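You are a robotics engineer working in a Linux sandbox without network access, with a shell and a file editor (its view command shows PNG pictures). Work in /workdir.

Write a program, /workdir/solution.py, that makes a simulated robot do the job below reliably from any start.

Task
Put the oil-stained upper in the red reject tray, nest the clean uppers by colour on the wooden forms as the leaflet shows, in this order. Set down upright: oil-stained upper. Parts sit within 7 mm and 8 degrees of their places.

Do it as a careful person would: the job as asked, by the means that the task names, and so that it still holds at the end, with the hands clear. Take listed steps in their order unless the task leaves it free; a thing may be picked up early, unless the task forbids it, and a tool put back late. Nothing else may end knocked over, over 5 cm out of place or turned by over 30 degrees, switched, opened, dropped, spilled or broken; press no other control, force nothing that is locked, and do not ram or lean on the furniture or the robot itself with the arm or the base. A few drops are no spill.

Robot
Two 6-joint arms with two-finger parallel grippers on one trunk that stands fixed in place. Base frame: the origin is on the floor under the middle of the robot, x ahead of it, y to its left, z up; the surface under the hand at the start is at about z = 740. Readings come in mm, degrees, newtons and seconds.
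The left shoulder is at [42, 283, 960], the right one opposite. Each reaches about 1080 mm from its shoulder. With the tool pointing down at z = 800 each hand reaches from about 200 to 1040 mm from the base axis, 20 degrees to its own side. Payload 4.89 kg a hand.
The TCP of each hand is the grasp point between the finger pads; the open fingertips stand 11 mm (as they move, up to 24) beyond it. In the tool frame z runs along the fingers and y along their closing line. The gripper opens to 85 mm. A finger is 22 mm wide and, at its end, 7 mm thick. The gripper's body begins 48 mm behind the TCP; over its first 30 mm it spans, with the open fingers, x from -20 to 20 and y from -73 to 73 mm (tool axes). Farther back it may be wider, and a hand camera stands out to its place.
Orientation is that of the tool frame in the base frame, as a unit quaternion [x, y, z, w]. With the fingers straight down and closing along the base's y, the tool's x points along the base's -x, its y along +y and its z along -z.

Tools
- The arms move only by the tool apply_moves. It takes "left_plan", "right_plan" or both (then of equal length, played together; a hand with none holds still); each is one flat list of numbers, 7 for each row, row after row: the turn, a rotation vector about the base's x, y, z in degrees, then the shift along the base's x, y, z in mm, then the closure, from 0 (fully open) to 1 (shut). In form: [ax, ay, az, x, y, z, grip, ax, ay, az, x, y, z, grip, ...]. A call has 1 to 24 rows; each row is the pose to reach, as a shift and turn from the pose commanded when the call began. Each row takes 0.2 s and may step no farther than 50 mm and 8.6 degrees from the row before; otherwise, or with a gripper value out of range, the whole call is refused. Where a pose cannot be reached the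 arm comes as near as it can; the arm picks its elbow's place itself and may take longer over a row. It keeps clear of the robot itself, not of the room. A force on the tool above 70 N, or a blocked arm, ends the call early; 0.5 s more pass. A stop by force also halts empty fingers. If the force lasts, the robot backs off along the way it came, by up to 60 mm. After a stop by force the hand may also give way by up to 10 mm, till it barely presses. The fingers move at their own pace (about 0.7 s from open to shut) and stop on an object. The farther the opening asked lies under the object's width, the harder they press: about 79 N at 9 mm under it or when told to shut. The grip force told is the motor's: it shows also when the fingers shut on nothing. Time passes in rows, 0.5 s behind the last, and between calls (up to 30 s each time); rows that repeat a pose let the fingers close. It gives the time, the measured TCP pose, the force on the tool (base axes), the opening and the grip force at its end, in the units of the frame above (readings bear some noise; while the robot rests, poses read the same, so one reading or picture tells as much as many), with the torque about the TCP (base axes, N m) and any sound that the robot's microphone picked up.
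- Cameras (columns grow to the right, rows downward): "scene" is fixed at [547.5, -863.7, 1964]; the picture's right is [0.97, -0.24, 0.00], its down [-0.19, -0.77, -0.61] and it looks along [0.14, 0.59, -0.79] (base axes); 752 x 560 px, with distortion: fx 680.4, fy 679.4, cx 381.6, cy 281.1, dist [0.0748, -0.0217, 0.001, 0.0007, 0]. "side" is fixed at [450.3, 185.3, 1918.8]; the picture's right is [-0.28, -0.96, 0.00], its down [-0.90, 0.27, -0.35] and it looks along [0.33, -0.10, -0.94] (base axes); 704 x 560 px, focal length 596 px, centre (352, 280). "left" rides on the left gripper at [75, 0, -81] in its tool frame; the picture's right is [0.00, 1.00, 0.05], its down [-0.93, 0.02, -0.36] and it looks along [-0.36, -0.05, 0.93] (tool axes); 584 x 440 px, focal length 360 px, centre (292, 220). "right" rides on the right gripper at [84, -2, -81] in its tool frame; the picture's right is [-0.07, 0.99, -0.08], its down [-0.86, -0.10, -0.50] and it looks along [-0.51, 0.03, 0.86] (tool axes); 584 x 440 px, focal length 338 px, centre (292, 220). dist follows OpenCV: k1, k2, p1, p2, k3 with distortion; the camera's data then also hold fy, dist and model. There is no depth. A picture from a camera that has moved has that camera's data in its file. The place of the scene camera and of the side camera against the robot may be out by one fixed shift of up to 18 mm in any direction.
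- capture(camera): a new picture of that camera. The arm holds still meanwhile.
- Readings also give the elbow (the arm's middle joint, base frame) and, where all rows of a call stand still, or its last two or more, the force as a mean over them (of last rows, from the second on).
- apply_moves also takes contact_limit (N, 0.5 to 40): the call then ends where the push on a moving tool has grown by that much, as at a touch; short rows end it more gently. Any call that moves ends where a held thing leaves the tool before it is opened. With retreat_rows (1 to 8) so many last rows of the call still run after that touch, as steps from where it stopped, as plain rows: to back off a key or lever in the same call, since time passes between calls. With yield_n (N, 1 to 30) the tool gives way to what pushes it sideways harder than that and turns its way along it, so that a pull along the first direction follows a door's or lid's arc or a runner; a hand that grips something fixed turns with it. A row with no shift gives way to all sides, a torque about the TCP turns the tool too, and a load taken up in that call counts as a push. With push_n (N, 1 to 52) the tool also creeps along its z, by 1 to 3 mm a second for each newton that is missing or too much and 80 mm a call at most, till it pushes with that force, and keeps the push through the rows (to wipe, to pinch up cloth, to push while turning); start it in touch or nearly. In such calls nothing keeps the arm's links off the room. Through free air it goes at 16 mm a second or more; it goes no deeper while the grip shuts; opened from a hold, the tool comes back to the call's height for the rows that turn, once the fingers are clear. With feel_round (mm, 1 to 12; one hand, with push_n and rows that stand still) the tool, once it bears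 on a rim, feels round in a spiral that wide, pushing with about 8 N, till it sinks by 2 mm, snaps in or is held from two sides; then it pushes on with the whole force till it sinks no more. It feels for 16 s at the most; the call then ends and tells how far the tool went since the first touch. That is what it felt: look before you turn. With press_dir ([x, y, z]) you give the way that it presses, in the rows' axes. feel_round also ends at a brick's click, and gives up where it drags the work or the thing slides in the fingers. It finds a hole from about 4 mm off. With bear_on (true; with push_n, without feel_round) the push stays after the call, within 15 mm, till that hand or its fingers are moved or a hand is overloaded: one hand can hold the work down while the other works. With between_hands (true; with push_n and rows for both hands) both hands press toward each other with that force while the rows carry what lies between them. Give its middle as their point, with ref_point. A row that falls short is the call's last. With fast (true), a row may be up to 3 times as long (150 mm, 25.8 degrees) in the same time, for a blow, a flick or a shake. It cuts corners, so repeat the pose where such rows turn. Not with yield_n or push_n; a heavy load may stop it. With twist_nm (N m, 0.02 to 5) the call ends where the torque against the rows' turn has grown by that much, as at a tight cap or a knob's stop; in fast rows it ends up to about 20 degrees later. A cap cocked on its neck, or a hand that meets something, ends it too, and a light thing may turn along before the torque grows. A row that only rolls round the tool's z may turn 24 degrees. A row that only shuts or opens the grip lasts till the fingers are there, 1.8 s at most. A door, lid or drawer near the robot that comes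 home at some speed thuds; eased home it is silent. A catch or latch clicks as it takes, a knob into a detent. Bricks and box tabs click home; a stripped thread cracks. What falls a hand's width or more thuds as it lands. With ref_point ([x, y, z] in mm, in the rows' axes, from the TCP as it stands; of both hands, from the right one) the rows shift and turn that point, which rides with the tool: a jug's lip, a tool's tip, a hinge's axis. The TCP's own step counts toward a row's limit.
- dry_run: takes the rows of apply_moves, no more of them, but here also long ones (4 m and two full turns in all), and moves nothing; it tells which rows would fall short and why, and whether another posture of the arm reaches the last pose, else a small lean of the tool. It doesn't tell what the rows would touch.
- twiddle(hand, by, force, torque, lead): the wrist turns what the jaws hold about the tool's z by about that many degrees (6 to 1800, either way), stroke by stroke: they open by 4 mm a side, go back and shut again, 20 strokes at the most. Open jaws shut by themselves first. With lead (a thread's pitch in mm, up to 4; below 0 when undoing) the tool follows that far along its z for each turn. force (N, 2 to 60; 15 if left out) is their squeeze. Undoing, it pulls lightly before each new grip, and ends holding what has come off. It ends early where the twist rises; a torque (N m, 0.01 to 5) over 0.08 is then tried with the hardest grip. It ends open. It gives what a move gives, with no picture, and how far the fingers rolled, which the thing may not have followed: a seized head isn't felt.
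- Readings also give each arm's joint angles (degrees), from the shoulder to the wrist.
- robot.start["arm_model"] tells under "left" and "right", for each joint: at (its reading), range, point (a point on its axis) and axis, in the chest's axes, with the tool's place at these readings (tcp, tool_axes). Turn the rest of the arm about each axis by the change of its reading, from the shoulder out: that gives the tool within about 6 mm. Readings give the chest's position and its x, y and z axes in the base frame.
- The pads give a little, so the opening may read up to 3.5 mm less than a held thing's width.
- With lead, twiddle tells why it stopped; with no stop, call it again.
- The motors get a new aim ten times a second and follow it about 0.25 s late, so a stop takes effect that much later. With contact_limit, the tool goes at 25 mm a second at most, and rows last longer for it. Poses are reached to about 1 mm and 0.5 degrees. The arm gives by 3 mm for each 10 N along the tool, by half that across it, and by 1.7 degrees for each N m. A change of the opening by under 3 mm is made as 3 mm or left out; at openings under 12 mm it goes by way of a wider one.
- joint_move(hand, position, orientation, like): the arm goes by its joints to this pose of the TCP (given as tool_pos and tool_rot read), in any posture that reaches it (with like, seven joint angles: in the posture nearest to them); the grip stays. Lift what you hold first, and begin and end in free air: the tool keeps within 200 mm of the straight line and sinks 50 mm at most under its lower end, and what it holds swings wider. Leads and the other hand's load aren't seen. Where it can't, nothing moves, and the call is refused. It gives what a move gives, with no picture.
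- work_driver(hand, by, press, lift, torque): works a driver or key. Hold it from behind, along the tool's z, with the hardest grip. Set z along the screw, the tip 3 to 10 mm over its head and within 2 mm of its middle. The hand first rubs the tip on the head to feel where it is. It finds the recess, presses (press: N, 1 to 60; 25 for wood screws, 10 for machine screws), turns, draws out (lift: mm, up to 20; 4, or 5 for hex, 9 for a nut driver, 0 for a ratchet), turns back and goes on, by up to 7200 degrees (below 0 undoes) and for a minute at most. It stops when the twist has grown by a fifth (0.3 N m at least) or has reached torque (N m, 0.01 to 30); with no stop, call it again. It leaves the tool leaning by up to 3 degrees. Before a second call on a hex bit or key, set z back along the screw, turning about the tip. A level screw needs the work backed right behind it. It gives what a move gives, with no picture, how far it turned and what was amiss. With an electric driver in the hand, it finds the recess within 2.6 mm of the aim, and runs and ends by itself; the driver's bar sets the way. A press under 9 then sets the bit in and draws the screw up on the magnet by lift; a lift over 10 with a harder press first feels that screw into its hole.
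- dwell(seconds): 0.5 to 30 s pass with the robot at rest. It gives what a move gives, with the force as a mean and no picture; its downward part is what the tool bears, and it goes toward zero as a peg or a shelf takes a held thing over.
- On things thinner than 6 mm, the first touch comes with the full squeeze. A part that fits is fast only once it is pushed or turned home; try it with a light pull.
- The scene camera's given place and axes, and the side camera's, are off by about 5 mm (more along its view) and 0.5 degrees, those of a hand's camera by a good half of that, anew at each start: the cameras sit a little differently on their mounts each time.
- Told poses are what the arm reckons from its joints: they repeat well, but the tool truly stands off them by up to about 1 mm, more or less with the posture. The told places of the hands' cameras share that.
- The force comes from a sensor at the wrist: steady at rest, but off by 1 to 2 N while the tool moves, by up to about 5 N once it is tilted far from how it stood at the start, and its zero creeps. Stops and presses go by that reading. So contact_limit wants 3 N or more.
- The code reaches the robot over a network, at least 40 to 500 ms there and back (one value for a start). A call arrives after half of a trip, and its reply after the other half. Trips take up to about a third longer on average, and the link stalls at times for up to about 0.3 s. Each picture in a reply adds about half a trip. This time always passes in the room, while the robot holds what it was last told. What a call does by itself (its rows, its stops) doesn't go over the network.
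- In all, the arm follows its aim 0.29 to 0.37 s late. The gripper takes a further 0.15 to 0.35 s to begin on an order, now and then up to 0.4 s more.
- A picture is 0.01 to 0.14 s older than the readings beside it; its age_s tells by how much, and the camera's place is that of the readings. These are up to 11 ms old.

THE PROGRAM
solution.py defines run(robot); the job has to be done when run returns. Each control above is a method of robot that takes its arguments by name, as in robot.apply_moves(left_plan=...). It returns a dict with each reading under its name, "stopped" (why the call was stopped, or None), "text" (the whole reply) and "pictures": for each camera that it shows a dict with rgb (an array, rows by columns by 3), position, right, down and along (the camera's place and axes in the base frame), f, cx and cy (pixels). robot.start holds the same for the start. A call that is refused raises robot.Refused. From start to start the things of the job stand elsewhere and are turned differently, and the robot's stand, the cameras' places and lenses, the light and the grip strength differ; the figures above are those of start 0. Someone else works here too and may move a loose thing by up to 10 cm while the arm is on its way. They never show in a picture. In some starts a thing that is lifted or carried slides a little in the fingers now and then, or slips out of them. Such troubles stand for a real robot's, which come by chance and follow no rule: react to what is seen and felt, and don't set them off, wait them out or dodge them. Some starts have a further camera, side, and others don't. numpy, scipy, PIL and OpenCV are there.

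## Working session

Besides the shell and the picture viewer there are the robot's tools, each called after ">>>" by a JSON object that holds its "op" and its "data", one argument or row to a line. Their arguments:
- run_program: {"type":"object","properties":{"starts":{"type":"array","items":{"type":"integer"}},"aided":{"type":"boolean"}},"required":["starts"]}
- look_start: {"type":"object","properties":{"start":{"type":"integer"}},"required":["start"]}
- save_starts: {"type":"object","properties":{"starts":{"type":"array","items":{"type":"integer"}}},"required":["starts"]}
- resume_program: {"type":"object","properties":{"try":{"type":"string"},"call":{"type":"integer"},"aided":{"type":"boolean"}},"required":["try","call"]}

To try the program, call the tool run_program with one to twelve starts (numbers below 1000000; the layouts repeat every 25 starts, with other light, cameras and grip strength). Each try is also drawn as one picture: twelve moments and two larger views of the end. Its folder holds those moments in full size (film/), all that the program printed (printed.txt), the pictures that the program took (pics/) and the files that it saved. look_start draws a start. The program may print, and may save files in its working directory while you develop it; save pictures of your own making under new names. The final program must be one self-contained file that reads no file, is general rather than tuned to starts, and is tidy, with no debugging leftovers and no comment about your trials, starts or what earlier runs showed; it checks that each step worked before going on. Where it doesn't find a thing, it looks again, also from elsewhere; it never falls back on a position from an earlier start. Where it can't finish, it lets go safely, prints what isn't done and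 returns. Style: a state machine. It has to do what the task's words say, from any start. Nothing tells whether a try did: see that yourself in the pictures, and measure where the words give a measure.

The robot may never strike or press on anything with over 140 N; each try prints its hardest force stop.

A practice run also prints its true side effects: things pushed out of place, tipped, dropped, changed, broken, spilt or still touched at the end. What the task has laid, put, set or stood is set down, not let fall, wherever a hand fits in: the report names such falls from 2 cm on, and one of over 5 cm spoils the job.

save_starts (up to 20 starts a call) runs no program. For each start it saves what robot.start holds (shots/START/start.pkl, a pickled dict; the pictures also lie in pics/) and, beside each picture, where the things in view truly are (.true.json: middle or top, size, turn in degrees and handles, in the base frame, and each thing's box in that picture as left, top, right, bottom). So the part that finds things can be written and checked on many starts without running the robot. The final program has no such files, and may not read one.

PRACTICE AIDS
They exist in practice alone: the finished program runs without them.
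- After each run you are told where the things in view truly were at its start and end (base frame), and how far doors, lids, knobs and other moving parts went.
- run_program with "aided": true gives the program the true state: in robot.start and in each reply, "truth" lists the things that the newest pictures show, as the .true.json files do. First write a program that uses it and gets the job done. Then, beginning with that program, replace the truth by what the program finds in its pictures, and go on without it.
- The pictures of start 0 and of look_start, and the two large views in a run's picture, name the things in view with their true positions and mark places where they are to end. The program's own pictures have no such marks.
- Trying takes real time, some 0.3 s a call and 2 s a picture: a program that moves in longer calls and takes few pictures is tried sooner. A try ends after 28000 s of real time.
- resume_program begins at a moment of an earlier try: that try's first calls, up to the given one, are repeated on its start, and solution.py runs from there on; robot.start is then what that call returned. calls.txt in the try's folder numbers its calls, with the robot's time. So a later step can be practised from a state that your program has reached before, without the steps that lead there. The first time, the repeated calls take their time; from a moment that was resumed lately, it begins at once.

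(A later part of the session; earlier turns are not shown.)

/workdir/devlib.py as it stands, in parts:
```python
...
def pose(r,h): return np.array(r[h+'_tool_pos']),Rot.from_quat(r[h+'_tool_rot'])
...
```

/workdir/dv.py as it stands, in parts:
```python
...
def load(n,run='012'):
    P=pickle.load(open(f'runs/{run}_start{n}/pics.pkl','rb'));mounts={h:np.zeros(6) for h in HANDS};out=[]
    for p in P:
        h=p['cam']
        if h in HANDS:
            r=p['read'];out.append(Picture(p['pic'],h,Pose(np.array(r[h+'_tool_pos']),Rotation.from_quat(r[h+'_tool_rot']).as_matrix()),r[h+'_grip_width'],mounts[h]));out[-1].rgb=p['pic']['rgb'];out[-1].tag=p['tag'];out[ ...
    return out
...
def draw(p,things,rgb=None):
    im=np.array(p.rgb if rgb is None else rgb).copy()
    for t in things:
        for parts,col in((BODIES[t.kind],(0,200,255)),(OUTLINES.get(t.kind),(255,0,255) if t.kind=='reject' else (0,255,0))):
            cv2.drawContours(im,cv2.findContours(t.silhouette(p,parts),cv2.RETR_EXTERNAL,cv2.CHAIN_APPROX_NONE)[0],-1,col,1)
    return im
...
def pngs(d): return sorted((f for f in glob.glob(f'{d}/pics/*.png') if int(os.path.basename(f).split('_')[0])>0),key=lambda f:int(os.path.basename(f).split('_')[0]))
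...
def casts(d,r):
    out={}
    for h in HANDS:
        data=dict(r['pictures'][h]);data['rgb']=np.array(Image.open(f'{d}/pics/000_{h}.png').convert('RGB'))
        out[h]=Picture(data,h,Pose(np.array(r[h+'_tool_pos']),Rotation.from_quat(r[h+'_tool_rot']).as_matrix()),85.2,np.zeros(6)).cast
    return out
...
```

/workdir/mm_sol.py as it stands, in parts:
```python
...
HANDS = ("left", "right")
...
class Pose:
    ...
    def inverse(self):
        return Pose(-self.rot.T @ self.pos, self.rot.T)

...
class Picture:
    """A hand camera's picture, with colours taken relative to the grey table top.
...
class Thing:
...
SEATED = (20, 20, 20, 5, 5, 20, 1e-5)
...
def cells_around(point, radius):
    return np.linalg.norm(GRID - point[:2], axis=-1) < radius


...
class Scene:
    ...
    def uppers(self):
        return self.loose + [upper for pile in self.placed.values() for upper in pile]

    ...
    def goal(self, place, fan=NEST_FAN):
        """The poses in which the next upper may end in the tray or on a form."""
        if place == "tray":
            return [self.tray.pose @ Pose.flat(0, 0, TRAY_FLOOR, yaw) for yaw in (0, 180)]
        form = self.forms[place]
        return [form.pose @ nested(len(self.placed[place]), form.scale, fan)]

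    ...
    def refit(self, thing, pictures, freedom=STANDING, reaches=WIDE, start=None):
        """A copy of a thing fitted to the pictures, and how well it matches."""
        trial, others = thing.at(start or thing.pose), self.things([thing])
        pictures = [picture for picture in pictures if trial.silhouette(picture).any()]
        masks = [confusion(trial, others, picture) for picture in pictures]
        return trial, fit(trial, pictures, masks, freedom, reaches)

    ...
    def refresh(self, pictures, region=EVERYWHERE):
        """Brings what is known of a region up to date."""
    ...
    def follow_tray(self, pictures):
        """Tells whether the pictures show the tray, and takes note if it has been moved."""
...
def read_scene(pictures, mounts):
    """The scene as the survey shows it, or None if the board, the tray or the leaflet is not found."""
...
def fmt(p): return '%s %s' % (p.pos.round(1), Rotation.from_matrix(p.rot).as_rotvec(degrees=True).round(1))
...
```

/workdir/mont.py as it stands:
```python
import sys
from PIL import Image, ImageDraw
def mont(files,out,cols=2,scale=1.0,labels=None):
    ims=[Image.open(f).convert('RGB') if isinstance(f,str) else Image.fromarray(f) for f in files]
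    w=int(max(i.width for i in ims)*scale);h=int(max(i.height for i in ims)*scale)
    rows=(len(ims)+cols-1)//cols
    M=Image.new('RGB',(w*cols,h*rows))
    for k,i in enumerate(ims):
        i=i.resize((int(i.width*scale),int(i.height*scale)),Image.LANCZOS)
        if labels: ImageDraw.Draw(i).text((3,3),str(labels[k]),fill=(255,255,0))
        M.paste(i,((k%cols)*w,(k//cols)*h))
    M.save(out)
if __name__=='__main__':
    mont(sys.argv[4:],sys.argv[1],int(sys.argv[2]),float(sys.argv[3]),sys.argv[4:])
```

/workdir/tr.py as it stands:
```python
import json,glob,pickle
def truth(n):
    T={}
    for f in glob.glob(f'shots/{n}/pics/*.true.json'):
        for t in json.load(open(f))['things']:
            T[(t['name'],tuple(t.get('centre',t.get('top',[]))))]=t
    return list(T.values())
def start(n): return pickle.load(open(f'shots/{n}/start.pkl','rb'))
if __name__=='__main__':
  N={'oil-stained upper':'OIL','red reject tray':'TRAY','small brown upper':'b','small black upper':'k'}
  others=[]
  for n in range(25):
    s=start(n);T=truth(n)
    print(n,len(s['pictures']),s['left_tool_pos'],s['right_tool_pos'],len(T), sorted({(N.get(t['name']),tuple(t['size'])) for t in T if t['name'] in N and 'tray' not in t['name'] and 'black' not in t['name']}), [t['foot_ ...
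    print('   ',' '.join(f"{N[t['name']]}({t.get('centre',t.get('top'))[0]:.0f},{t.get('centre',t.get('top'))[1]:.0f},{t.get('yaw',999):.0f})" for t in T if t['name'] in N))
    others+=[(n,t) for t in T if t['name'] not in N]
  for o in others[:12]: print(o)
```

```bash
cd /workdir && ls runs/034_start2011 | head; sed -n 280,320p runs/034_start2011/calls.txt | cut -c1-260; ls runs/034_start2011/pics | sed -n 680,730p | tr '\n' ' '; cat runs/034_start2011/pics/354_left.json; cat rec.py | head -60; cat strip.py
```

```text
calls.txt
film
film.png
pics
printed.txt
solution.py
280 655.1 s capture
281 656.3 s apply_moves
282 659.0 s apply_moves
283 659.3 s capture
284 665.1 s apply_moves
285 669.9 s apply_moves
286 674.4 s apply_moves
287 675.5 s apply_moves
288 681.1 s apply_moves
289 686.5 s apply_moves
290 687.6 s apply_moves
291 690.1 s apply_moves
292 692.3 s apply_moves
293 693.7 s apply_moves
294 696.9 s apply_moves
295 697.2 s capture
296 701.1 s apply_moves
297 701.4 s capture
298 706.2 s apply_moves
299 711.2 s apply_moves
300 711.5 s capture
301 717.1 s apply_moves
302 718.6 s apply_moves
303 718.9 s capture
304 723.2 s apply_moves
305 727.9 s apply_moves
306 728.2 s capture
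307 730.6 s apply_moves
308 730.8 s capture
309 734.2 s apply_moves
310 734.5 s capture
311 737.3 s apply_moves
312 737.6 s capture
313 743.0 s apply_moves
314 743.3 s capture
315 746.8 s apply_moves
316 747.1 s capture
317 749.5 s apply_moves
318 750.7 s apply_moves
319 751.0 s capture
320 754.5 s apply_moves
{"position": [753.6, -67.7, 1073.7], "right": [-0.9658, 0.2574, -0.0297], "down": [0.1553, 0.6668, 0.7289], "along": [0.2074, 0.6993, -0.684], "f": 323.0, "cx": 292.0, "cy": 220.0, "age_s": 0.096}

# ---- development only: records every call ----
import pickle as _pickle, time as _time, traceback as _tb
DEBUG = True
np.set_printoptions(linewidth=200, suppress=True, precision=2)
def log(*a):
    with open('log.txt', 'a') as f: print(*a, file=f)
def fmt(p): return '%s %s' % (p.pos.round(1), Rotation.from_matrix(p.rot).as_rotvec(degrees=True).round(1))
def describe(t):
    if t is None: return log('   no plan')
    g = t.grasp.tool; h = round(heading(g)); v = turn_z(-h) @ g.rot[:, 2]; lean = (round(np.degrees(np.arctan2(v[0], -v[2]))), round(np.linalg.norm(g.pos)), t.grasp.part)
    log('   plan', t.upper.home, t.upper.pose.pos.round(), round(t.upper.pose.yaw), round(t.upper.pose.tilt), t.hand, h, lean, '->', t.place, t.target.pos.round(), round(t.target.yaw), round(t.target.tilt))
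SNAPS = []
def _plain(x):
    if isinstance(x, Pose): return ('Pose', x.pos.copy(), x.rot.copy())
    if isinstance(x, Thing): return ('Thing', x.kind, _plain(x.pose), x.scale, False)
    if isinstance(x, list): return [_plain(v) for v in x if not isinstance(v, Grasp)]
    if isinstance(x, dict): return {k: _plain(v) for k, v in x.items()}
    return x
def snapshot(job):
    import sys
    t = job.transfer
    SNAPS.append(dict(n=len(REC.calls) - 1, state=sys._getframe(1).f_code.co_name, scene=job.scene and _plain(vars(job.scene)), load=_plain(job.load), trouble=list(job.doubts),
                      mounts={h: m.copy() for h, m in job.arms.mounts.items()}, transfer=t and dict(upper=_plain(t.upper), hand=t.hand, grasp=_plain(t.grasp.tool), target=_plain(t.target), place=t.place)))
class _Rec:
    def __init__(s, robot):
        s.r = robot; s.start = robot.start; s.Refused = robot.Refused; s.calls = [('start', {}, s._strip(robot.start))]; s.jpg = {}
    @staticmethod
    def _strip(r):
        r = dict(r); r['pictures'] = {k: {a: b for a, b in v.items() if a != 'rgb'} for k, v in r.get('pictures', {}).items()}; return r
    def __getattr__(s, name):
        def call(**kw):
            r = getattr(s.r, name)(**kw); s.calls.append((name, kw, s._strip(r)))
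            if name == 'capture': s.jpg[len(s.calls) - 1] = cv2.imencode('.jpg', np.asarray(r['pictures'][kw['camera']]['rgb'])[..., ::-1], [cv2.IMWRITE_JPEG_QUALITY, 97, cv2.IMWRITE_JPEG_SAMPLING_FACTOR, cv2.IMWRITE_JPEG_SAMPLING_FACTOR_444])[1]
            if r.get('stopped') and 'as much as was asked' not in r['stopped']: log('   #%d stopped:' % (len(s.calls) - 1), r['stopped'][:110])
            return r
        return call
_run = run
def run(robot):
    global REC
    REC = _Rec(robot); t0 = _time.time()
    try: _run(REC)
    except BaseException: log(_tb.format_exc()); raise
    finally:
        log('real %.0f s, cpu %.0f s, calls %d, pictures %d' % (_time.time() - t0, _time.process_time(), len(REC.calls), len(REC.jpg)))
        _pickle.dump(dict(calls=REC.calls, jpg=REC.jpg, snaps=SNAPS), open('rec.pkl', 'wb'))
import glob,os,cv2,numpy as np,sys
d=sys.argv[1];a,b=map(float,sys.argv[2:4])
C=[l.split() for l in open(d+'/calls.txt') if 'capture' in l]
F=sorted((f for f in glob.glob(f'{d}/pics/*.png') if int(os.path.basename(f).split('_')[0])>0),key=lambda f:int(os.path.basename(f).split('_')[0]))
print(len(C),len(F));I=[]
for c,f in zip(C,F):
    if a<=float(c[1])<=b:
        im=cv2.resize(cv2.imread(f),(328,247),interpolation=cv2.INTER_AREA);cv2.putText(im,c[0]+' '+c[1]+' '+os.path.basename(f)[:5],(4,14),0,.5,(0,255,255),1);I.append(im)
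I+=[I[0]*0]*(-len(I)%5)
cv2.imwrite('/tmp/m.png',np.vstack([np.hstack(I[i:i+5]) for i in range(0,len(I),5)]))
```

```bash
cd /workdir && cat src/b_pic.py src/d_fit.py src/e_lost.py
```

```text
# ------------------------------------------------------------------------------------------------
# Pictures
# ------------------------------------------------------------------------------------------------

def fill_hull(mask, pixels):
    hull = cv2.convexHull(np.round(np.clip(pixels, -9000, 9000) * 16).astype(np.int32))
    cv2.fillConvexPoly(mask, hull, 1, shift=4)


def grow(mask, pixels):
    kernel = cv2.getStructuringElement(cv2.MORPH_ELLIPSE, (2 * pixels + 1,) * 2)
    return cv2.dilate(mask.astype(np.uint8), kernel) > 0


class Picture:
    """A hand camera's picture, with colours taken relative to the grey table top.

    mount is the camera's shared, estimated error on its bracket: a shift and a turn in its own axes.
    cast is how grey looks to that camera; if it is not known yet, the picture has to show mostly the table.
    """

    def __init__(self, data, hand, tool, opening, mount, cast=None):
        self.hand, self.tool, self.mount = hand, tool, mount
        left, _, right = np.linalg.svd(np.column_stack([data["right"], data["down"], data["along"]]))
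        self.told = Pose(np.array(data["position"], float), left @ right)
        self.focal = np.array([data["f"], data.get("fy", data["f"])])
        self.centre = np.array([data["cx"], data["cy"]]) - 0.5
        self.distortion = np.asarray(data.get("dist", ()), float)
        self.update_camera()
        rgb = cv2.GaussianBlur(np.asarray(data["rgb"], np.float32), (0, 0), 0.7)
        self.shape = rgb.shape[:2]
        self.fingers = grow(self.silhouette([tool.apply(b) for b in gripper_boxes(opening)]), 3)
        pale = self._pale_pixels(rgb, 0.62)
        self.cast = np.median(pale / pale[:, 1:2], axis=0) if cast is None else cast
        self.colour = rgb / self.cast / np.median(self._pale_pixels(rgb / self.cast, 0.85))

    def update_camera(self):
        self.camera = self.told @ Pose(self.mount[:3], turn(self.mount[3:], 1.0))

    def _pale_pixels(self, rgb, greyness):
        pixels = rgb[::3, ::3][~self.fingers[::3, ::3]]
        peak = pixels.max(1)
        pale = (pixels.min(1) > greyness * peak) & (peak > 60)
        if pale.sum() < 200:
            return np.full((1, 3), 170, np.float32)
        return pixels[pale & (peak > 0.6 * np.percentile(peak[pale], 90))]

    def project(self, points):
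        local = self.camera.local(points)
        plane = local[..., :2] / np.maximum(local[..., 2:], 5.0)
        if self.distortion.any():
            k1, k2, p1, p2, k3 = self.distortion
            x, y = np.clip(plane[..., 0], -1.3, 1.3), np.clip(plane[..., 1], -1.3, 1.3)
            r2 = x * x + y * y
            radial = r2 * (k1 + r2 * (k2 + r2 * k3))
            plane = plane + np.stack([x * radial + 2 * p1 * x * y + p2 * (r2 + 2 * x * x),
                                      y * radial + 2 * p2 * x * y + p1 * (r2 + 2 * y * y)], -1)
        return plane * self.focal + self.centre

    def silhouette(self, convex_parts):
        mask = np.zeros(self.shape, np.uint8)
        for part in convex_parts:
            if self.camera.local(part)[:, 2].max() > 20:
                fill_hull(mask, self.project(part))
        return mask

    @staticmethod
    def read(image, pixels, outside=0.0):
        """An image's values at any array of pixel positions."""
        shape = pixels.shape[:-1]
        flat = pixels.reshape(-1, 2).astype(np.float32)
        flat = np.pad(flat, ((0, -len(flat) % 512 + 512 * (len(flat) == 0)), (0, 0))).reshape(-1, 512, 2)
        values = cv2.remap(image.astype(np.float32, copy=False), flat, None, cv2.INTER_LINEAR,
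                           borderMode=cv2.BORDER_CONSTANT, borderValue=(outside,) * 4)
        return values.reshape((-1,) + image.shape[2:])[:int(np.prod(shape))].reshape(shape + image.shape[2:])

    def sees(self, pixels, hidden=None):
        hidden = self.fingers if hidden is None else hidden
        return self.read(hidden, pixels, outside=1.0) < 0.01

    def layer(self, name):
        """The mask of one class of colours."""
        red, green, blue = np.moveaxis(self.colour, -1, 0)
        if name == "dark":
            return np.maximum(red, blue) < 0.36
        if name == "warm":
            return (blue < 0.72 * red - 0.04) & (green - blue > 0.25 * (red - blue)) & (green < 1.05 * red)
        if name == "red":
            return (green < 0.6 * red) & (red > 0.4) & (green - blue < 0.25 * (red - blue))
        if name == "table":
            return (np.abs(red - green) < 0.07 * green) & (np.abs(blue - green) < 0.1 * green) & (green > 0.45)
        raise ValueError(name)


# ------------------------------------------------------------------------------------------------
# Fitting shapes to the edges in pictures
# ------------------------------------------------------------------------------------------------

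@dataclass
class Edges:
    """Where the edges in one picture lie against the outline of one thing."""
    gaps: np.ndarray        # from the outline out to the edge, in pixels or from close by in mm; NaN for none
    by_thing: np.ndarray    # the outline's change with the thing's shift, turn and scale
    by_mount: np.ndarray    # the same with the camera's shift and turn

    def weights(self, reach):
        return np.nan_to_num(1 / (1 + (self.gaps / (0.3 * reach)) ** 2))


def outline(thing, picture, hidden):
    """The visible points of a thing's outline, and the outward directions there in the picture."""
    parts = OUTLINES[thing.kind]
    contours = cv2.findContours(thing.silhouette(picture, parts), cv2.RETR_EXTERNAL, cv2.CHAIN_APPROX_NONE)[0]
    contour = max(contours, key=len, default=np.zeros((0, 1, 2)))[:, 0].astype(float)
    if len(contour) < 40:
        return np.zeros((0, 3)), np.zeros((0, 2))
    along = ndimage.gaussian_filter1d(contour, 3.0, axis=0, mode="wrap", order=1)
    along /= np.linalg.norm(along, axis=1, keepdims=True) + 1e-9
    step = max(3, len(contour) // 130)
    contour, along = contour[::step], along[::step]
    normals = along[:, ::-1] * (-1, 1)
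    visible = picture.sees(contour + 4 * normals, hidden) & picture.sees(contour - 2 * normals, hidden)
    contour, along, normals = contour[visible], along[visible], normals[visible]
    points = thing.place(np.vstack(parts))
    pixels = picture.project(points)
    near = cKDTree(pixels).query(contour, 10)[1]
    offsets = pixels[near] - contour[:, None]
    outward = np.einsum("nkd,nd->nk", offsets, normals) - 0.15 * np.abs(np.einsum("nkd,nd->nk", offsets, along))
    return points[near[np.arange(len(near)), outward.argmax(1)]], normals


def unlikeness(colours, kind):
    """A level that is low for the colours of a kind of thing and high for its surroundings."""
    red, green, blue = np.moveaxis(colours, -1, 0)
    return {"black": np.maximum(red, blue), "tray": blue, "board": red}.get(
        kind, np.maximum(blue, 1.3 * (red - 2 * green + blue) / (red + 0.12)))


def find_edges(thing, picture, hidden, reach):
    """Looks as far as reach to both sides of the outline for the step from thing to background."""
    points, normals = outline(thing, picture, hidden)
    if len(points) < 6:
        return None
    pixels = picture.project(points)
    steps = np.arange(-reach - 2, reach + 2.1, 0.5)
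    zoom = max(1.0, picture.focal[0] / picture.camera.local(points)[:, 2].mean())
    lines = pixels[:, None] + zoom * steps[:, None] * normals[:, None]
    levels = unlikeness(picture.read(picture.colour, lines, outside=np.nan), thing.kind)
    rises = np.nan_to_num((levels[:, 6:] - levels[:, :-6]) * (levels[:, :-6] < 0.55))
    rises = ndimage.gaussian_filter1d(rises, 1.0, axis=1) * picture.sees(lines[:, 3:-3], hidden)
    steps = steps[3:-3]
    best = (np.minimum(rises, 0.4) + 0.3 * rises - 0.12 * np.abs(steps) / reach).argmax(1)
    best = np.clip(best, 1, len(steps) - 2)
    before, peak, after = (rises[np.arange(len(best)), best + i] for i in (-1, 0, 1))
    gaps = steps[best] + np.clip(0.25 * (after - before) / np.maximum(2 * peak - before - after, 1e-4), -0.5, 0.5)
    gaps[(peak < 0.12) | (np.abs(gaps) > reach)] = np.nan
    slopes = np.stack([((picture.project(points + 0.1 * axis) - pixels) * normals).sum(1) * 10 / zoom
                       for axis in np.eye(3)], 1)
    arms, camera = points - thing.pose.pos, picture.camera
    by_thing = np.column_stack([slopes, np.radians(np.cross(arms, slopes)), (slopes * arms).sum(1) / thing.scale])
    by_mount = -np.hstack([slopes @ camera.rot, np.radians(np.cross(points - camera.pos, slopes)) @ camera.rot])
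    return Edges(gaps, by_thing, by_mount)


def hidden_by(picture, things):
    mask = picture.silhouette([thing.place(part) for thing in things for part in BODIES[thing.kind]])
    return (grow(mask, 2) | picture.fingers).astype(np.float32)


def confusion(thing, others, picture):
    """Where in a picture the edges of a thing cannot be told: behind others, or before like colours."""
    before, behind, own = [], [], thing.silhouette(picture) > 0
    for other in others:
        beneath = other.kind in ("board", "tray") or np.hypot(*(other.pose.pos - thing.pose.pos)[:2]) < 35
        nearer = picture.camera.distance(other.pose) < picture.camera.distance(thing.pose)
        if thing.kind in ("board", "tray") or nearer and not beneath:
            before.append(other)
        elif other.kind in ("black", "board") or TONES[other.kind] == TONES[thing.kind]:
            behind += map(other.place, (OUTLINES if thing.kind == "black" else BODIES)[other.kind])
    toe_band = ndimage.binary_opening(own & ~(thing.silhouette(picture, OUTLINES[thing.kind]) > 0))
    alike = grow(picture.silhouette(behind), 2) & ~grow(own, 1) & ~grow(toe_band, 5)
    return np.maximum(hidden_by(picture, before), alike)


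def nudge(thing, change):
    thing.pose = Pose(thing.pose.pos + change[:3], turn(change[3:6], 1.0) @ thing.pose.rot)
    thing.scale += change[6]


@dataclass
class Match:
    """How well a fitted outline lies on edges: the share that does, of so many points in view."""
    share: float
    points: int


UNMOVED = (1.0, 1.0, 0.01, 0.01, 0.01, 0.7, 1e-5)
GRIPPED = (1.0, 1.0, 1.0, 0.5, 0.5, 4.0, 1e-5)
STANDING = (300, 300, 0.01, 0.01, 0.01, 300, 1e-5)
ANY_SIZE = (300, 300, 2.0, 0.01, 0.01, 300, 0.02)
SEATED = (20, 20, 20, 5, 5, 20, 1e-5)
FALLEN = (30, 30, 30, 30, 30, 30, 1e-5)
WIDE, NEAR = (16, 16, 12, 8, 8, 5, 3), (8, 8, 5, 3)


def fit(thing, pictures, masks, freedom=STANDING, reaches=WIDE, pivot=(0.0, 0.0, 0.0)):
    """Moves a thing onto its edges. freedom tells how far its shift at the pivot, turn and scale may be off."""
    lever = np.eye(7)
    lever[:3, 3:6] = np.radians(np.cross(np.eye(3), thing.place(pivot) - thing.pose.pos)).T
    stiffness = lever.T / np.square(np.asarray(freedom, float)) @ lever
    moved, found = np.zeros(7), []
    for reach in reaches:
        found = [find_edges(thing, picture, mask, reach) for picture, mask in zip(pictures, masks)]
        found = [edges for edges in found if edges]
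        matrix, pull = stiffness + np.diag([0.05] * 6 + [500]), -stiffness @ moved
        for edges in found:
            weighted = 0.25 * edges.by_thing.T * edges.weights(reach)
            matrix, pull = matrix + weighted @ edges.by_thing, pull + weighted @ np.nan_to_num(edges.gaps)
        change = np.linalg.solve(matrix, pull)
        nudge(thing, change)
        moved += change
    gaps = np.concatenate([np.abs(edges.gaps) for edges in found] + [[]])
    return Match(float(np.mean(gaps < 2.0)) if len(gaps) else 0.0, len(gaps))


def calibrate(things, pictures, mounts):
    """Fits all standing things at once, with the table's height and the cameras' mounts.

    The board and the clean uppers share one size. Returns the table's height.
    """
    count = 14 + 4 * len(things)
    for reach in (8, 6, 4, 3, 3):
        matrix = np.diag([1e-3, 1.0] + [1 / 3.0 ** 2] * 3 + [1 / 0.3 ** 2] * 3 + [1 / 3.0 ** 2] * 3
                         + [1 / 0.3 ** 2] * 3 + [0.01, 0.01, 0.01, 100.0] * len(things))
        pull = np.zeros(count)
        pull[2:14] = -np.diag(matrix)[2:14] * np.concatenate([mounts[hand] for hand in HANDS])
        columns = []
        for index, thing in enumerate(things):
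            own = 14 + 4 * index
            columns.append([own, own + 1, 0, own + 2, own + 3 if thing.home == "tray" else 1])
        for picture in pictures:
            masks = [grow(thing.silhouette(picture), 2) for thing in things]
            cover = np.sum(masks, axis=0) + picture.fingers
            first = 2 + 6 * HANDS.index(picture.hand)
            for thing, mask, own in zip(things, masks, columns):
                edges = mask.any() and find_edges(thing, picture, (cover > mask).astype(np.float32), reach)
                if edges:
                    rows = np.hstack([edges.by_thing[:, [0, 1, 2, 5, 6]], edges.by_mount])
                    weighted, where = 0.1 * rows.T * edges.weights(reach), own + list(range(first, first + 6))
                    matrix[np.ix_(where, where)] += weighted @ rows
                    pull[where] += weighted @ np.nan_to_num(edges.gaps)
        change = np.linalg.solve(matrix, pull)
        for thing, own in zip(things, columns):
            nudge(thing, np.insert(change[own], 3, (0, 0)))
        for index, hand in enumerate(HANDS):
            mounts[hand] += change[2 + 6 * index:8 + 6 * index]
        for picture in pictures:
            picture.update_camera()
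    return things[0].pose.pos[2]


# ------------------------------------------------------------------------------------------------
# Finding an upper that has fallen, however it lies
# ------------------------------------------------------------------------------------------------

BULK = np.array([-12.0, 0.0, 32.0])     # about the middle of an upper's volume


def shell_patches():
    """Patches that cover an upper and its opening: their middles, and their normals times their areas."""
    heights, angles = (grid.ravel() for grid in np.meshgrid(np.arange(6, 84, 12), np.arange(-180, 180, 24)))
    leather = (heights > 10) | (np.abs(angles) > 65)
    heights, angles = heights[leather], angles[leather]
    areas = np.cross(upper_skin(heights, angles + 12) - upper_skin(heights, angles - 12),
                     upper_skin(heights + 6, angles) - upper_skin(heights - 6, angles))
    opening = np.vstack([share * upper_skin(0, np.arange(-180, 180, 36)) - (5, 0, 0) for share in (0.42, 0.82)])
    return np.vstack([upper_skin(heights, angles), opening]), np.vstack([areas] + [520 * UP] * len(opening))


PATCHES, PATCH_AREAS = shell_patches()


class Evidence:
    """What speaks for and against a further upper of a kind, pixel by pixel, beside the known things."""

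    def __init__(self, pictures, kind, scene):
        self.leaflet = scene.leaflet
        self.views = [(picture, self.weigh(picture, TONES[kind], scene.things(), scene.heaps)) for picture in pictures]

    def weigh(self, picture, tone, things, heaps):
        """Two images: the evidence, and the distance of any tall thing that may hide the upper."""
        expected, distance = np.full(picture.shape, "none"), np.full(picture.shape, 3000.0)
        ranges = {thing: 3000.0 if thing.kind in ("board", "tray") else
                  np.linalg.norm(thing.middle - picture.camera.pos) + 30 * (thing.kind == "form") for thing in things}
        for thing in sorted(things, key=ranges.get, reverse=True):
            shown = thing.silhouette(picture) > 0
            expected[shown], distance[shown] = TONES[thing.kind], ranges[thing]
            if thing.kind == "board":
                expected[thing.silhouette(picture, OUTLINES["board"]) > 0] = "dark"
        trust = 1 - 0.4 * picture.silhouette([self.leaflet.apply(LEAFLET_SHEET)])
        trust[grow(picture.silhouette(heaps), 20) & (expected == "none")] = 0
        weight = np.where((picture.colour.max(-1) < 0.55) & ~picture.layer("warm"), -0.2, -1.0)
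        for name, strength in (("dark", 0.4 * (expected != "warm")), (tone, 1.0)):
            weight = np.where(picture.layer(name), (strength - grow(expected == name, 2)) * trust, weight)
        weight = cv2.GaussianBlur(ndimage.maximum_filter(weight, 3) * ~picture.fingers, (0, 0), 2.5)
        return np.dstack([weight, distance]).astype(np.float32)

    def strongest(self, table, region):
        """The point above a region of the table that most pictures show as unexplained, if any."""
        heights = table + np.arange(20, 170, 12)
        points = np.stack([level(height)[::2, ::2] for height in heights], 2)
        total, views = np.zeros((2,) + points.shape[:-1])
        for picture, image in self.views:
            pixels = picture.project(points)
            weight = picture.read(image, pixels)[..., 0]
            total, views = total + np.minimum(weight, 2 * weight), views + picture.sees(pixels)
        total *= self.leaflet.local(points) @ np.cross(LEAFLET_SLOPE, (0, 1, 0)) > 20 - np.maximum(
            np.abs(self.leaflet.local(points)[..., 1]) - LEAFLET_HALF_WIDTH, 0) * 20
        score = ndimage.gaussian_filter(np.maximum(total - 1, 0) / (views + 2), 1.6) * region[::2, ::2, None]
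        log('   strongest', points[np.unravel_index(score.argmax(), score.shape)], score.max())
        return points[np.unravel_index(score.argmax(), score.shape)] if score.max() > 0.002 else None

    def scores(self, middles, rots, scale):
        """For many poses at once, how much area in mm^2 an upper there would explain in each picture."""
        turned = rots.transpose(0, 2, 1)
        points, areas = middles[:, None] + scale * (PATCHES - BULK) @ turned, PATCH_AREAS @ turned
        total = np.zeros(len(middles))
        for picture, image in self.views:
            rays = middles - picture.camera.pos
            ranges = np.linalg.norm(rays, axis=1, keepdims=True)
            weight, cover = np.moveaxis(picture.read(image, picture.project(points)), -1, 0)
            total += (np.abs(areas @ (rays / ranges)[..., None])[..., 0] * weight * (cover > ranges - 35)).sum(1)
        return total / (2 * len(self.views))

    def likely_poses(self, around, table, scale):
        """The best few unlike poses near a point, bred from random ones by ever smaller changes."""
        random = np.random.default_rng(0)
        quaternions = random.normal(size=(3000, 4)) * np.repeat([(1, 1, 1, 1), (0.15, 0.15, 1, 1)], 1500, axis=0)
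        middles, rots = around + random.normal(0, 18, (3000, 3)), Rotation.from_quat(quaternions).as_matrix()
        scores = self.scores(middles, rots, scale)
        for spread, count in zip(np.geomspace(14, 2.5, 14), np.geomspace(70, 16, 14).astype(int)):
            kept = unlike_best(scores, rots, count)
            changes = random.normal(0, spread, (2, len(kept), 30, 3)) * (np.arange(30) > 0)[:, None]
            middles = (middles[kept, None] + 0.6 * changes[0]).reshape(-1, 3)
            rots = turn(changes[1].reshape(-1, 3), 1.0) @ np.repeat(rots[kept], 30, axis=0)
            middles[:, 2] = np.maximum(middles[:, 2], table - scale * (rots[:, 2] @ (PATCHES - BULK).T).min(1))
            scores = self.scores(middles, rots, scale)
        log('   likely', scores[unlike_best(scores, rots, 4)].round())
        return [Pose(middles[i] - scale * rots[i] @ BULK, rots[i]) for i in unlike_best(scores, rots, 16)]


def unlike_best(scores, rots, count):
    kept, scores = [], scores.copy()
    while len(kept) < count and np.isfinite(scores.max()):
        kept.append(scores.argmax())
        scores[(rots * rots[kept[-1]]).sum((1, 2)) > 1 + 2 * np.cos(np.radians(25))] = -np.inf
    return kept
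```

>>> {"op": "save_starts", "data": {
  "starts": [2011]
}}

```text
shots/2011: start.pkl, pics/000_scene.true.json, pics/000_right.true.json, pics/000_left.true.json, pics/000_side.true.json
```

```bash
cd /workdir && cat dv.py build.py; cat src/c_shape.py; ls runs/034_start2011/pics/*.png | xargs -n1 basename | head -140 | tr '\n' ' '; grep -n -A14 '2011' ends.txt | head -30
```

```text
import glob,pickle,numpy as np,cv2,json
from mont import mont
DEBUG=False
for f in sorted(glob.glob('/workdir/src/*.py')): exec(compile(open(f).read(),f,'exec'),globals())
import tr
def load(n,run='012'):
    P=pickle.load(open(f'runs/{run}_start{n}/pics.pkl','rb'));mounts={h:np.zeros(6) for h in HANDS};out=[]
    for p in P:
        h=p['cam']
        if h in HANDS:
            r=p['read'];out.append(Picture(p['pic'],h,Pose(np.array(r[h+'_tool_pos']),Rotation.from_quat(r[h+'_tool_rot']).as_matrix()),r[h+'_grip_width'],mounts[h]));out[-1].rgb=p['pic']['rgb'];out[-1].tag=p['tag'];out[-1].truth=p['truth']
    return out
SETS=[100,101,102,103,104,105,106,107,108,109,110,121]
def true_things(T):
    out=[]
    for t in T:
        if 'upper' in t['name']:
            out.append(Thing('black' if 'black' in t['name'] else 'brown',Pose.flat(*t['centre'][:2],t['foot_top_z'][0],t['yaw']),t['size'][0]/149,'oil' in t['name']))
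    return out
def draw(p,things,rgb=None):
    im=np.array(p.rgb if rgb is None else rgb).copy()
    for t in things:
        for parts,col in((BODIES[t.kind],(0,200,255)),(OUTLINES.get(t.kind),(255,0,255) if t.kind=='reject' else (0,255,0))):
            cv2.drawContours(im,cv2.findContours(t.silhouette(p,parts),cv2.RETR_EXTERNAL,cv2.CHAIN_APPROX_NONE)[0],-1,col,1)
    return im
np.set_printoptions(linewidth=200,suppress=True,precision=2)
def loadcal(n):
    c=pickle.load(open('/tmp/cal.pkl','rb'))[n];P=load(n)
    for p in P:p.mount[:]=c['M'][p.hand];p.update_camera()
    return P,c['z'],[Thing(k,Pose.flat(*p,y),s,st) for k,p,y,s,st in c['U']],Pose.flat(*c['b'][0],c['b'][1])
import os
from PIL import Image
def log(*a):
    if VERB: print('  ',*a)
VERB=False
def calls(d): return pickle.load(open(f'{d}/calls.pkl','rb'))
def pngs(d): return sorted((f for f in glob.glob(f'{d}/pics/*.png') if int(os.path.basename(f).split('_')[0])>0),key=lambda f:int(os.path.basename(f).split('_')[0]))
def load2(d,mounts=None):
    mounts=mounts or {h:np.zeros(6) for h in HANDS};out=[];F=pngs(d)
    for i,(name,kw,r) in enumerate(calls(d)):
        if 'left_tool_pos' in r: rd=r
        if name=='capture' and kw['camera'] in HANDS:
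            h=kw['camera'];data=dict(r['pictures'][h]);data['rgb']=np.array(Image.open(F[len(out)]).convert('RGB'))
            p=Picture(data,h,Pose(np.array(rd[h+'_tool_pos']),Rotation.from_quat(rd[h+'_tool_rot']).as_matrix()),rd[h+'_grip_width'],mounts[h]);p.rgb=data['rgb'];p.n=i;out.append(p)
    return out,mounts
NEW=[111,112,113,114,115,116,117,118,119,120,122,123]
def anyload(n):
    if n in NEW:return load2(f'runs/013_start{n}')
    P=load(n);return P,{'left':P[0].mount,'right':P[5].mount}
def _un(x):
    if isinstance(x,tuple) and x and isinstance(x[0],str) and x[0]=='Pose': return Pose(x[1],x[2])
    if isinstance(x,tuple) and x and isinstance(x[0],str) and x[0]=='Thing': return Thing('reject' if x[4] else x[1],_un(x[2]),x[3])
    if isinstance(x,list): return [_un(v) for v in x]
    if isinstance(x,dict): return {k:_un(v) for k,v in x.items()}
    return x
def fmt(p): return '%s %s' % (p.pos.round(1), Rotation.from_matrix(p.rot).as_rotvec(degrees=True).round(1))
def casts(d,r):
    out={}
    for h in HANDS:
        data=dict(r['pictures'][h]);data['rgb']=np.array(Image.open(f'{d}/pics/000_{h}.png').convert('RGB'))
        out[h]=Picture(data,h,Pose(np.array(r[h+'_tool_pos']),Rotation.from_quat(r[h+'_tool_rot']).as_matrix()),85.2,np.zeros(6)).cast
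    return out
class Run:
    def __init__(s,name):
        s.d=name if os.path.isdir(str(name)) else sorted(glob.glob(f'/workdir/runs/*_start{name}'))[-1]
        r=pickle.load(open(s.d+'/rec.pkl','rb'));s.calls=r['calls'];s.jpg=r['jpg'];s.snaps=r['snaps'];s.casts=casts(s.d,s.calls[0][2])
    def snap(s,i):
        x=_un(s.snaps[i])
        if x['scene']: S=Scene(0);vars(S).update(x['scene']);S.heaps=S.heaps or [c for c in [x['scene'].get('clutter',[])] if len(c)];x['scene']=S
        return x
    def reading(s,n):
        while 'left_tool_pos' not in s.calls[n][2]: n-=1
        return s.calls[n][2]
    def tool(s,n,h):
        rd=s.reading(n);return Pose(np.array(rd[h+'_tool_pos']),Rotation.from_quat(rd[h+'_tool_rot']).as_matrix())
    def pic(s,n,mounts=None):
        mounts=mounts or s.snaps[0]['mounts'];name,kw,r=s.calls[n];h=kw['camera'];data=dict(r['pictures'][h]);data['rgb']=cv2.imdecode(s.jpg[n],1)[...,::-1].copy()
        p=Picture(data,h,s.tool(n,h),s.reading(n)[h+'_grip_width'],mounts[h],s.casts[h]);p.rgb=data['rgb'];p.n=n;p.truth=r.get('truth');return p
    def pics(s,a,b,mounts=None): return [s.pic(n,mounts) for n in s.jpg if a<=n<=b]
import sys,glob,re
s=''.join(open(f).read() for f in sorted(glob.glob('/workdir/src/*.py')))
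if sys.argv[1]=='final':
    s=''.join(l for l in s.splitlines(True) if not re.match(r'\s*(log\(|if DEBUG)',l))
else:
    s+=''.join('\n\n'+open(f).read() for f in sys.argv[2:])+open('/workdir/rec.py').read()
compile(s,'solution.py','exec');open('/workdir/solution.py','w').write(s);print(len(s.splitlines()),'lines')
# ------------------------------------------------------------------------------------------------
# The things and their shapes, at nominal size; each frame lies on the floor of its thing
# ------------------------------------------------------------------------------------------------

# An upper, toe toward +x, as rings from the bottom rim to the neck; the radii start at the toe.
RING_HEIGHTS = (0, 8, 16, 24, 32, 40, 48, 56, 66, 76, 84)
RING_CENTRES = (0, -3.6, -7.2, -11.2, -15.6, -20, -25, -30, -31.4, -32.9, -34)
RING_RADII = 0.1 * np.array([
    [732, 681, 581, 516, 492, 471, 464, 504, 584, 678, 730, 696, 602, 526, 480, 459, 475, 510, 566, 681],
    [664, 618, 534, 481, 459, 438, 437, 477, 549, 633, 682, 654, 573, 504, 457, 430, 435, 460, 510, 613],
    [595, 547, 474, 435, 413, 395, 399, 444, 512, 587, 633, 607, 533, 467, 422, 392, 390, 408, 454, 546],
    [528, 474, 406, 374, 355, 344, 356, 401, 467, 539, 585, 556, 486, 424, 379, 349, 344, 358, 399, 482],
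    [457, 398, 334, 309, 296, 294, 314, 358, 419, 487, 531, 503, 438, 381, 338, 309, 302, 312, 348, 419],
    [367, 319, 274, 258, 252, 257, 281, 322, 376, 431, 463, 447, 396, 345, 305, 279, 271, 278, 301, 348],
    [297, 265, 238, 227, 224, 233, 255, 287, 330, 372, 395, 388, 350, 309, 278, 256, 246, 248, 261, 289],
    [246, 234, 226, 217, 213, 219, 235, 256, 285, 314, 328, 327, 304, 277, 257, 243, 234, 231, 233, 244],
    [232, 222, 215, 204, 198, 203, 213, 229, 254, 281, 294, 293, 273, 252, 236, 225, 220, 219, 222, 230],
    [215, 207, 200, 189, 184, 187, 195, 208, 227, 250, 263, 262, 246, 229, 216, 209, 206, 206, 210, 215],
    [206, 198, 188, 177, 173, 175, 181, 191, 205, 224, 239, 238, 226, 212, 202, 197, 194, 196, 201, 206],
])
RADIUS_AT = RectBivariateSpline(RING_HEIGHTS, np.arange(-360, 720, 18), np.tile(RING_RADII, 3))
CENTRE_AT = CubicSpline(RING_HEIGHTS, RING_CENTRES)
NECK = np.array([-35.5, -1.0, 72.0])
NECK_WIDTH, TAB_WIDTH, LEATHER_THICKNESS = 51.0, 8.5, 2.0
NECK_TAPER = 0.42       # the neck's loss of width with height
PULL_TABS = np.array([[(-12.0, 0.0, 82.0), (-15.2, 0.0, 96.7)], [(-57.6, -1.5, 82.0), (-54.6, -1.5, 96.7)]])
UPPER_HEIGHT = 97.0
# As in the leaflet, each upper of a pile sits so much higher and hangs so much more toe down than the last.
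NEST_RISE, NEST_FAN = 12.8, 2.4
NOMINAL_SCALE = 1.04

# The board is made to the uppers' size. It bears two pads, the black one toward -y, and a form on each.
BOARD_HALF = np.array([92.5, 114.5])
BOARD_TOP = 11.5
PAD_HALF = np.array([86.5, 51.0])
PAD_CENTRES = {"black": -57.6, "brown": 57.6}
SEAT_AHEAD = 4.0

# The tray is made to the reject's size.
TRAY_HALF = np.array([105.5, 66.5])
TRAY_HEIGHT = 28.0
TRAY_FLOOR = 4.0

# The leaflet's stand, its front edge on the y axis and its back toward +x.
LEAFLET_HALF_WIDTH = 195.0
LEAFLET_SLOPE = np.array([0.5, 0.0, 0.866])
LEAFLET_LENGTH = 285.0


def upper_skin(heights, angles):
    heights, angles = np.broadcast_arrays(np.asarray(heights, float), angles)
    radii, cos, sin = RADIUS_AT.ev(heights, angles), np.cos(np.radians(angles)), np.sin(np.radians(angles))
    wave = (-5.5 + 0.8 * cos + 5.8 * cos ** 2) * (heights / 84) ** 5
    return np.stack([CENTRE_AT(heights) + radii * cos, radii * sin, heights + wave], -1)


def upper_slices(toe_band):
    """An upper as convex slices and two tabs, without the lowest toe_band mm at the toe."""
    angles = np.arange(-180, 180, 5.0)
    lowest = toe_band * np.clip(1 - ((angles - 3) / 85) ** 2, 0, 1)
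    rings = upper_skin(lowest + (84 - lowest) * np.linspace(0, 1, 22)[:, None], angles)
    tabs = [np.vstack([np.linspace(foot, tip, 6) + (0, y, 0) for y in (-4, 0, 4)]) for foot, tip in PULL_TABS]
    return [rings[i:i + 3 - (i == 20)].reshape(-1, 3) for i in range(0, 21, 2)] + tabs


def as_reject(points):
    """From a clean upper to the reject, which is cut for the other foot."""
    return points @ np.array([[1.0, -0.008, 0.0], [-0.033, -1.0, 0.0], [0.019, 0.0, 1.0]]) + (-3.2, 0.5, 0.0)


def nested(layers, scale, fan=NEST_FAN):
    """The pose of an upper in the frame of the one so many layers below it."""
    droop = turn((0, 1, 0), fan * layers)
    return Pose(scale * (NECK - droop @ NECK + NEST_RISE * layers * UP), droop)


def lattice(xs, ys, step=5.0):
    axes = [np.linspace(low, high, 1 + int(round((high - low) / step))) for low, high in (xs, ys)]
    return np.stack(np.meshgrid(*axes), -1).reshape(-1, 2)


def rectangle(half, height, centre=(0.0, 0.0), corner=1.0):
    """The edge of a level rectangle with round corners, as closely spaced points."""
    bends = [np.column_stack([np.cos(a), np.sin(a)]) for a in np.radians(
        np.linspace(0, 90, 5) + 90 * np.arange(4)[:, None])]
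    signs = ((1, 1), (-1, 1), (-1, -1), (1, -1))
    loop = np.vstack([(np.asarray(half) - corner) * sign + corner * bend for sign, bend in zip(signs, bends)])
    loop = np.vstack([loop, loop[:1]])
    run = np.append(0, np.cumsum(np.linalg.norm(np.diff(loop, axis=0), axis=1)))
    steps = np.arange(0, run[-1], 2.5)
    return np.column_stack([np.interp(steps, run, loop[:, 0]) + centre[0],
                            np.interp(steps, run, loop[:, 1]) + centre[1], np.full(len(steps), height)])


def form_slices():
    """A form, in the frame of the first upper that sits on it."""
    rings = upper_skin(np.linspace(24, 62, 7)[:, None], np.arange(-180, 180, 10.0)) * (0.96, 0.96, 1.0)
    rings[0, :, 2] = 0.0
    return [rings[i:i + 2].reshape(-1, 3) for i in range(6)]


LEAFLET_SHEET = lattice((0, LEAFLET_LENGTH), (-LEAFLET_HALF_WIDTH, LEAFLET_HALF_WIDTH), 10.0) @ np.array(
    [LEAFLET_SLOPE, (0, 1, 0)])
TONES = {"black": "dark", "tray": "red", "brown": "warm", "reject": "warm", "form": "warm", "board": "warm"}
BODIES = {"black": upper_slices(0.0), "brown": upper_slices(0.0), "reject": list(map(as_reject, upper_slices(0.0))),
          "tray": [np.vstack([rectangle(TRAY_HALF - 1, 0.0, corner=7), rectangle(TRAY_HALF, TRAY_HEIGHT, corner=7)])],
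          "board": [np.vstack([rectangle(BOARD_HALF, 0.0), rectangle(BOARD_HALF, BOARD_TOP)])], "form": form_slices()}
# The part of each thing that stands out against the table.
OUTLINES = {**BODIES, "brown": upper_slices(10.8), "reject": list(map(as_reject, upper_slices(10.8))),
            "board": [rectangle(PAD_HALF, BOARD_TOP, (0.0, PAD_CENTRES["black"]), 3.0)]}


@dataclass(eq=False)
class Thing:
    kind: str
    pose: Pose
    scale: float

    @property
    def home(self):
        return "tray" if self.kind == "reject" else self.kind

    @property
    def neck(self):
        return self.place(as_reject(NECK) if self.kind == "reject" else NECK)

    @property
    def middle(self):
        return self.place(UP * UPPER_HEIGHT / 2)

    def at(self, pose):
        return replace(self, pose=pose)

    def place(self, points):
        return self.pose.apply(np.asarray(points) * self.scale)

    def silhouette(self, picture, parts=None):
        return picture.silhouette([self.place(part) for part in parts or BODIES[self.kind]])


000_left.png 000_right.png 000_scene.png 000_side.png 001_left.png 002_right.png 006_left.png 008_left.png 011_left.png 014_left.png 017_left.png 019_left.png 022_left.png 026_right.png 028_right.png 030_right.png 033_right.png 036_right.png 038_right.png 041_right.png 047_left.png 050_left.png 053_left.png 060_left.png 062_left.png 065_left.png 067_left.png 071_left.png 074_left.png 076_left.png 078_left.png 081_left.png 085_left.png 087_left.png 091_left.png 096_left.png 103_left.png 106_left.png 110_right.png 112_right.png 115_right.png 118_right.png 124_right.png 126_right.png 129_right.png 131_right.png 134_right.png 143_right.png 145_right.png 149_left.png 151_left.png 154_left.png 160_left.png 162_left.png 164_left.png 167_left.png 169_left.png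 171_left.png 175_left.png 179_left.png 186_left.png 188_left.png 192_right.png 194_right.png 198_left.png 200_left.png 203_left.png 210_left.png 212_left.png 214_left.png 216_left.png 219_left.png 226_left.png 229_left.png 231_left.png 233_left.png 236_left.png 243_left.png 245_left.png 248_left.png 251_left.png 254_left.png 260_left.png 263_left.png 266_right.png 268_right.png 271_right.png 278_right.png 280_right.png 283_left.png 285_left.png 288_left.png 292_left.png 298_left.png 300_left.png 304_right.png 306_right.png 309_right.png 315_right.png 317_right.png 321_left.png 323_left.png 326_left.png 329_left.png 342_left.png 344_left.png 347_right.png 351_right.png 354_left.png 356_left.png 358_left.png 360_left.png 362_left.png 364_left.png 367_left.png 374_left.png 376_left.png 378_left.png 380_left.png 382_left.png 384_left.png 386_left.png 388_left.png 391_left.png 398_left.png 400_left.png 402_left.png 404_left.png 406_left.png 408_left.png 410_left.png 412_left.png 415_left.png 422_left.png 424_left.png 426_left.png 428_left.png 430_left.png 432_left.png 434_left.png 35:2011 | 812 -378 30 812 -378 119 | 836 169 828 7, 837 169 816 7, 836 168 840 7, 839 170 803 8, 836 168 853 7 | 856 49 803 9, 854 48 828 8, 855 48 816 8, 853 47 841 7
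36-2020 | 789 -508 5 789 -508 95 | 898 34 803 -2, 896 34 826 -2, 895 34 838 -2, 895 33 850 -3, 897 34 815 -2 | 894 -82 815 -2, 892 -82 838 -3, 893 -82 826 -3, 895 -81 803 -1xargs: basename: terminated by signal 13
```

```bash
cd /workdir && cat > rp.py <<'E'
# offline view of an unaided (final-build) try: pictures + their json, tool pose from the camera pose
import dv
from dv import *
class Plain:
    def __init__(s,d,start):
        s.d=d;st=pickle.load(open(f'shots/{start}/start.pkl','rb'));s.cam={};s.mounts={h:np.zeros(6) for h in HANDS};s.casts={}
        for h in HANDS:
            tool=Pose(np.array(st[h+'_tool_pos']),Rotation.from_quat(st[h+'_tool_rot']).as_matrix())
            p=Picture(st['pictures'][h],h,tool,85.2,np.zeros(6));s.cam[h]=tool.inverse()@p.told;s.casts[h]=p.cast
    def pic(s,f,opening=85.2):
        h=f[:-4].split('_')[-1];data=json.load(open(f[:-4]+'.json'));data['rgb']=np.array(Image.open(f).convert('RGB'))
        l,_,r=np.linalg.svd(np.column_stack([data['right'],data['down'],data['along']]))
        tool=Pose(np.array(data['position'],float),l@r)@s.cam[h].inverse()
        p=Picture(data,h,tool,opening,s.mounts[h],s.casts[h]);p.rgb=data['rgb'];p.n=int(os.path.basename(f).split('_')[0]);return p
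    def pics(s,a,b,opening=85.2): return [s.pic(f,opening) for f in pngs(s.d) if a<=int(os.path.basename(f).split('_')[0])<=b]
E
cat > /tmp/a.py <<'E'
import sys;sys.path.insert(0,'/workdir')
from rp import *
R=Plain('runs/034_start2011',2011)
S=read_scene(R.pics(3,41),R.mounts)
print(S.table,S.board.scale,[(u.kind,u.pose.pos.round()) for u in S.loose])
pickle.dump((S,R.mounts),open('/tmp/s2011.pkl','wb'))
E
python /tmp/a.py
```

```text
739.3089214167653 1.0674906920768348 [('black', array([669., 417., 739.])), ('brown', array([612., 242., 739.])), ('reject', array([930., 468., 739.])), ('brown', array([890., -87., 739.])), ('brown', array([683., -12., 739.])), ('brown', array([807., 300., 739.])), ('black', array([ 702., -224.,  739.])), ('black', array([1059., -213.,  739.])), ('brown', array([782., 588., 739.])), ('black', array([587., 585., 739.]))]
```

```bash
cd /workdir && cat > /tmp/a.py <<'E'
import sys;sys.path.insert(0,'/workdir')
from rp import *
R=Plain('runs/034_start2011',2011)
S,M=pickle.load(open('/tmp/s2011.pkl','rb'));R.mounts=M
dv.VERB=True
S.loose=[]
P1=R.pics(342,351);P2=R.pics(354,360)
for c in('black','brown'):
    for k in range(4): S.placed[c].append(Thing(c,S.goal(c)[0],S.board.scale))
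S.follow_tray(P1)
best=max((S.refit(Thing('reject',g,S.tray.scale),P1,SEATED) for g in S.goal('tray')),key=lambda x:x[1].share);print(best[1]);S.placed['tray']=[best[0]]
reg=cells_around(np.array([830,-90,795.]),240)
S.refresh(P1,reg)
print('after 1',[(u.kind,fmt(u.pose)) for u in S.loose],{k:len(v) for k,v in S.placed.items()})
pickle.dump(S,open('/tmp/s2011b.pkl','wb'))
S.refresh(P2,cells_around(S.goal('brown')[0].pos,240))
print('after 2',[(u.kind,fmt(u.pose)) for u in S.loose],{k:len(v) for k,v in S.placed.items()})
mont([draw(p,S.uppers()) for p in P2],2) if 0 else None
I=[draw(p,S.loose+S.placed['brown'][-1:]) for p in P2]
cv2.imwrite('/tmp/m.png',np.vstack([np.hstack(I[:2]),np.hstack(I[2:])])[...,::-1])
E
python /tmp/a.py
```

```text
      tray Match(share=0.7410714285714286, points=336) [ 0.7 -0.1 -0. ] [0.  0.  0.3]
Match(share=0.6793893129770993, points=262)
      tray Match(share=0.7833333333333333, points=300) [ 0.7 -0.2 -0. ] [0.  0.  0.3]
   cand [ 786. -120.] 0.8502512
   cand [1026.  -60.] 0.37738705
   brown [ 787.76 -116.93  740.31] -86 [(0.97, 368), (0.46, 422)]
   brown [1012.7   -62.91  742.79] 180 [(0.1, 384)]
      top black Match(share=0.835820895522388, points=201) 0.38
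after 1 [('brown', '[ 787.8 -116.9  739.3] [  0.    0.  -86.3]')] {'tray': 1, 'black': 4, 'brown': 4}
      tray Match(share=0.9117647058823529, points=102) [ 1.8  1.4 -0. ] [ 0.  -0.   0.2]
      top black Match(share=0.8054298642533937, points=221) 0.2
      top brown Match(share=0.8615384615384616, points=260) 0.95
after 2 [('brown', '[ 787.8 -116.9  739.3] [  0.    0.  -86.3]'), ('brown', '[822.1 167.4 788.3] [0.1 7.1 4.3]')] {'tray': 1, 'black': 4, 'brown': 3}
```

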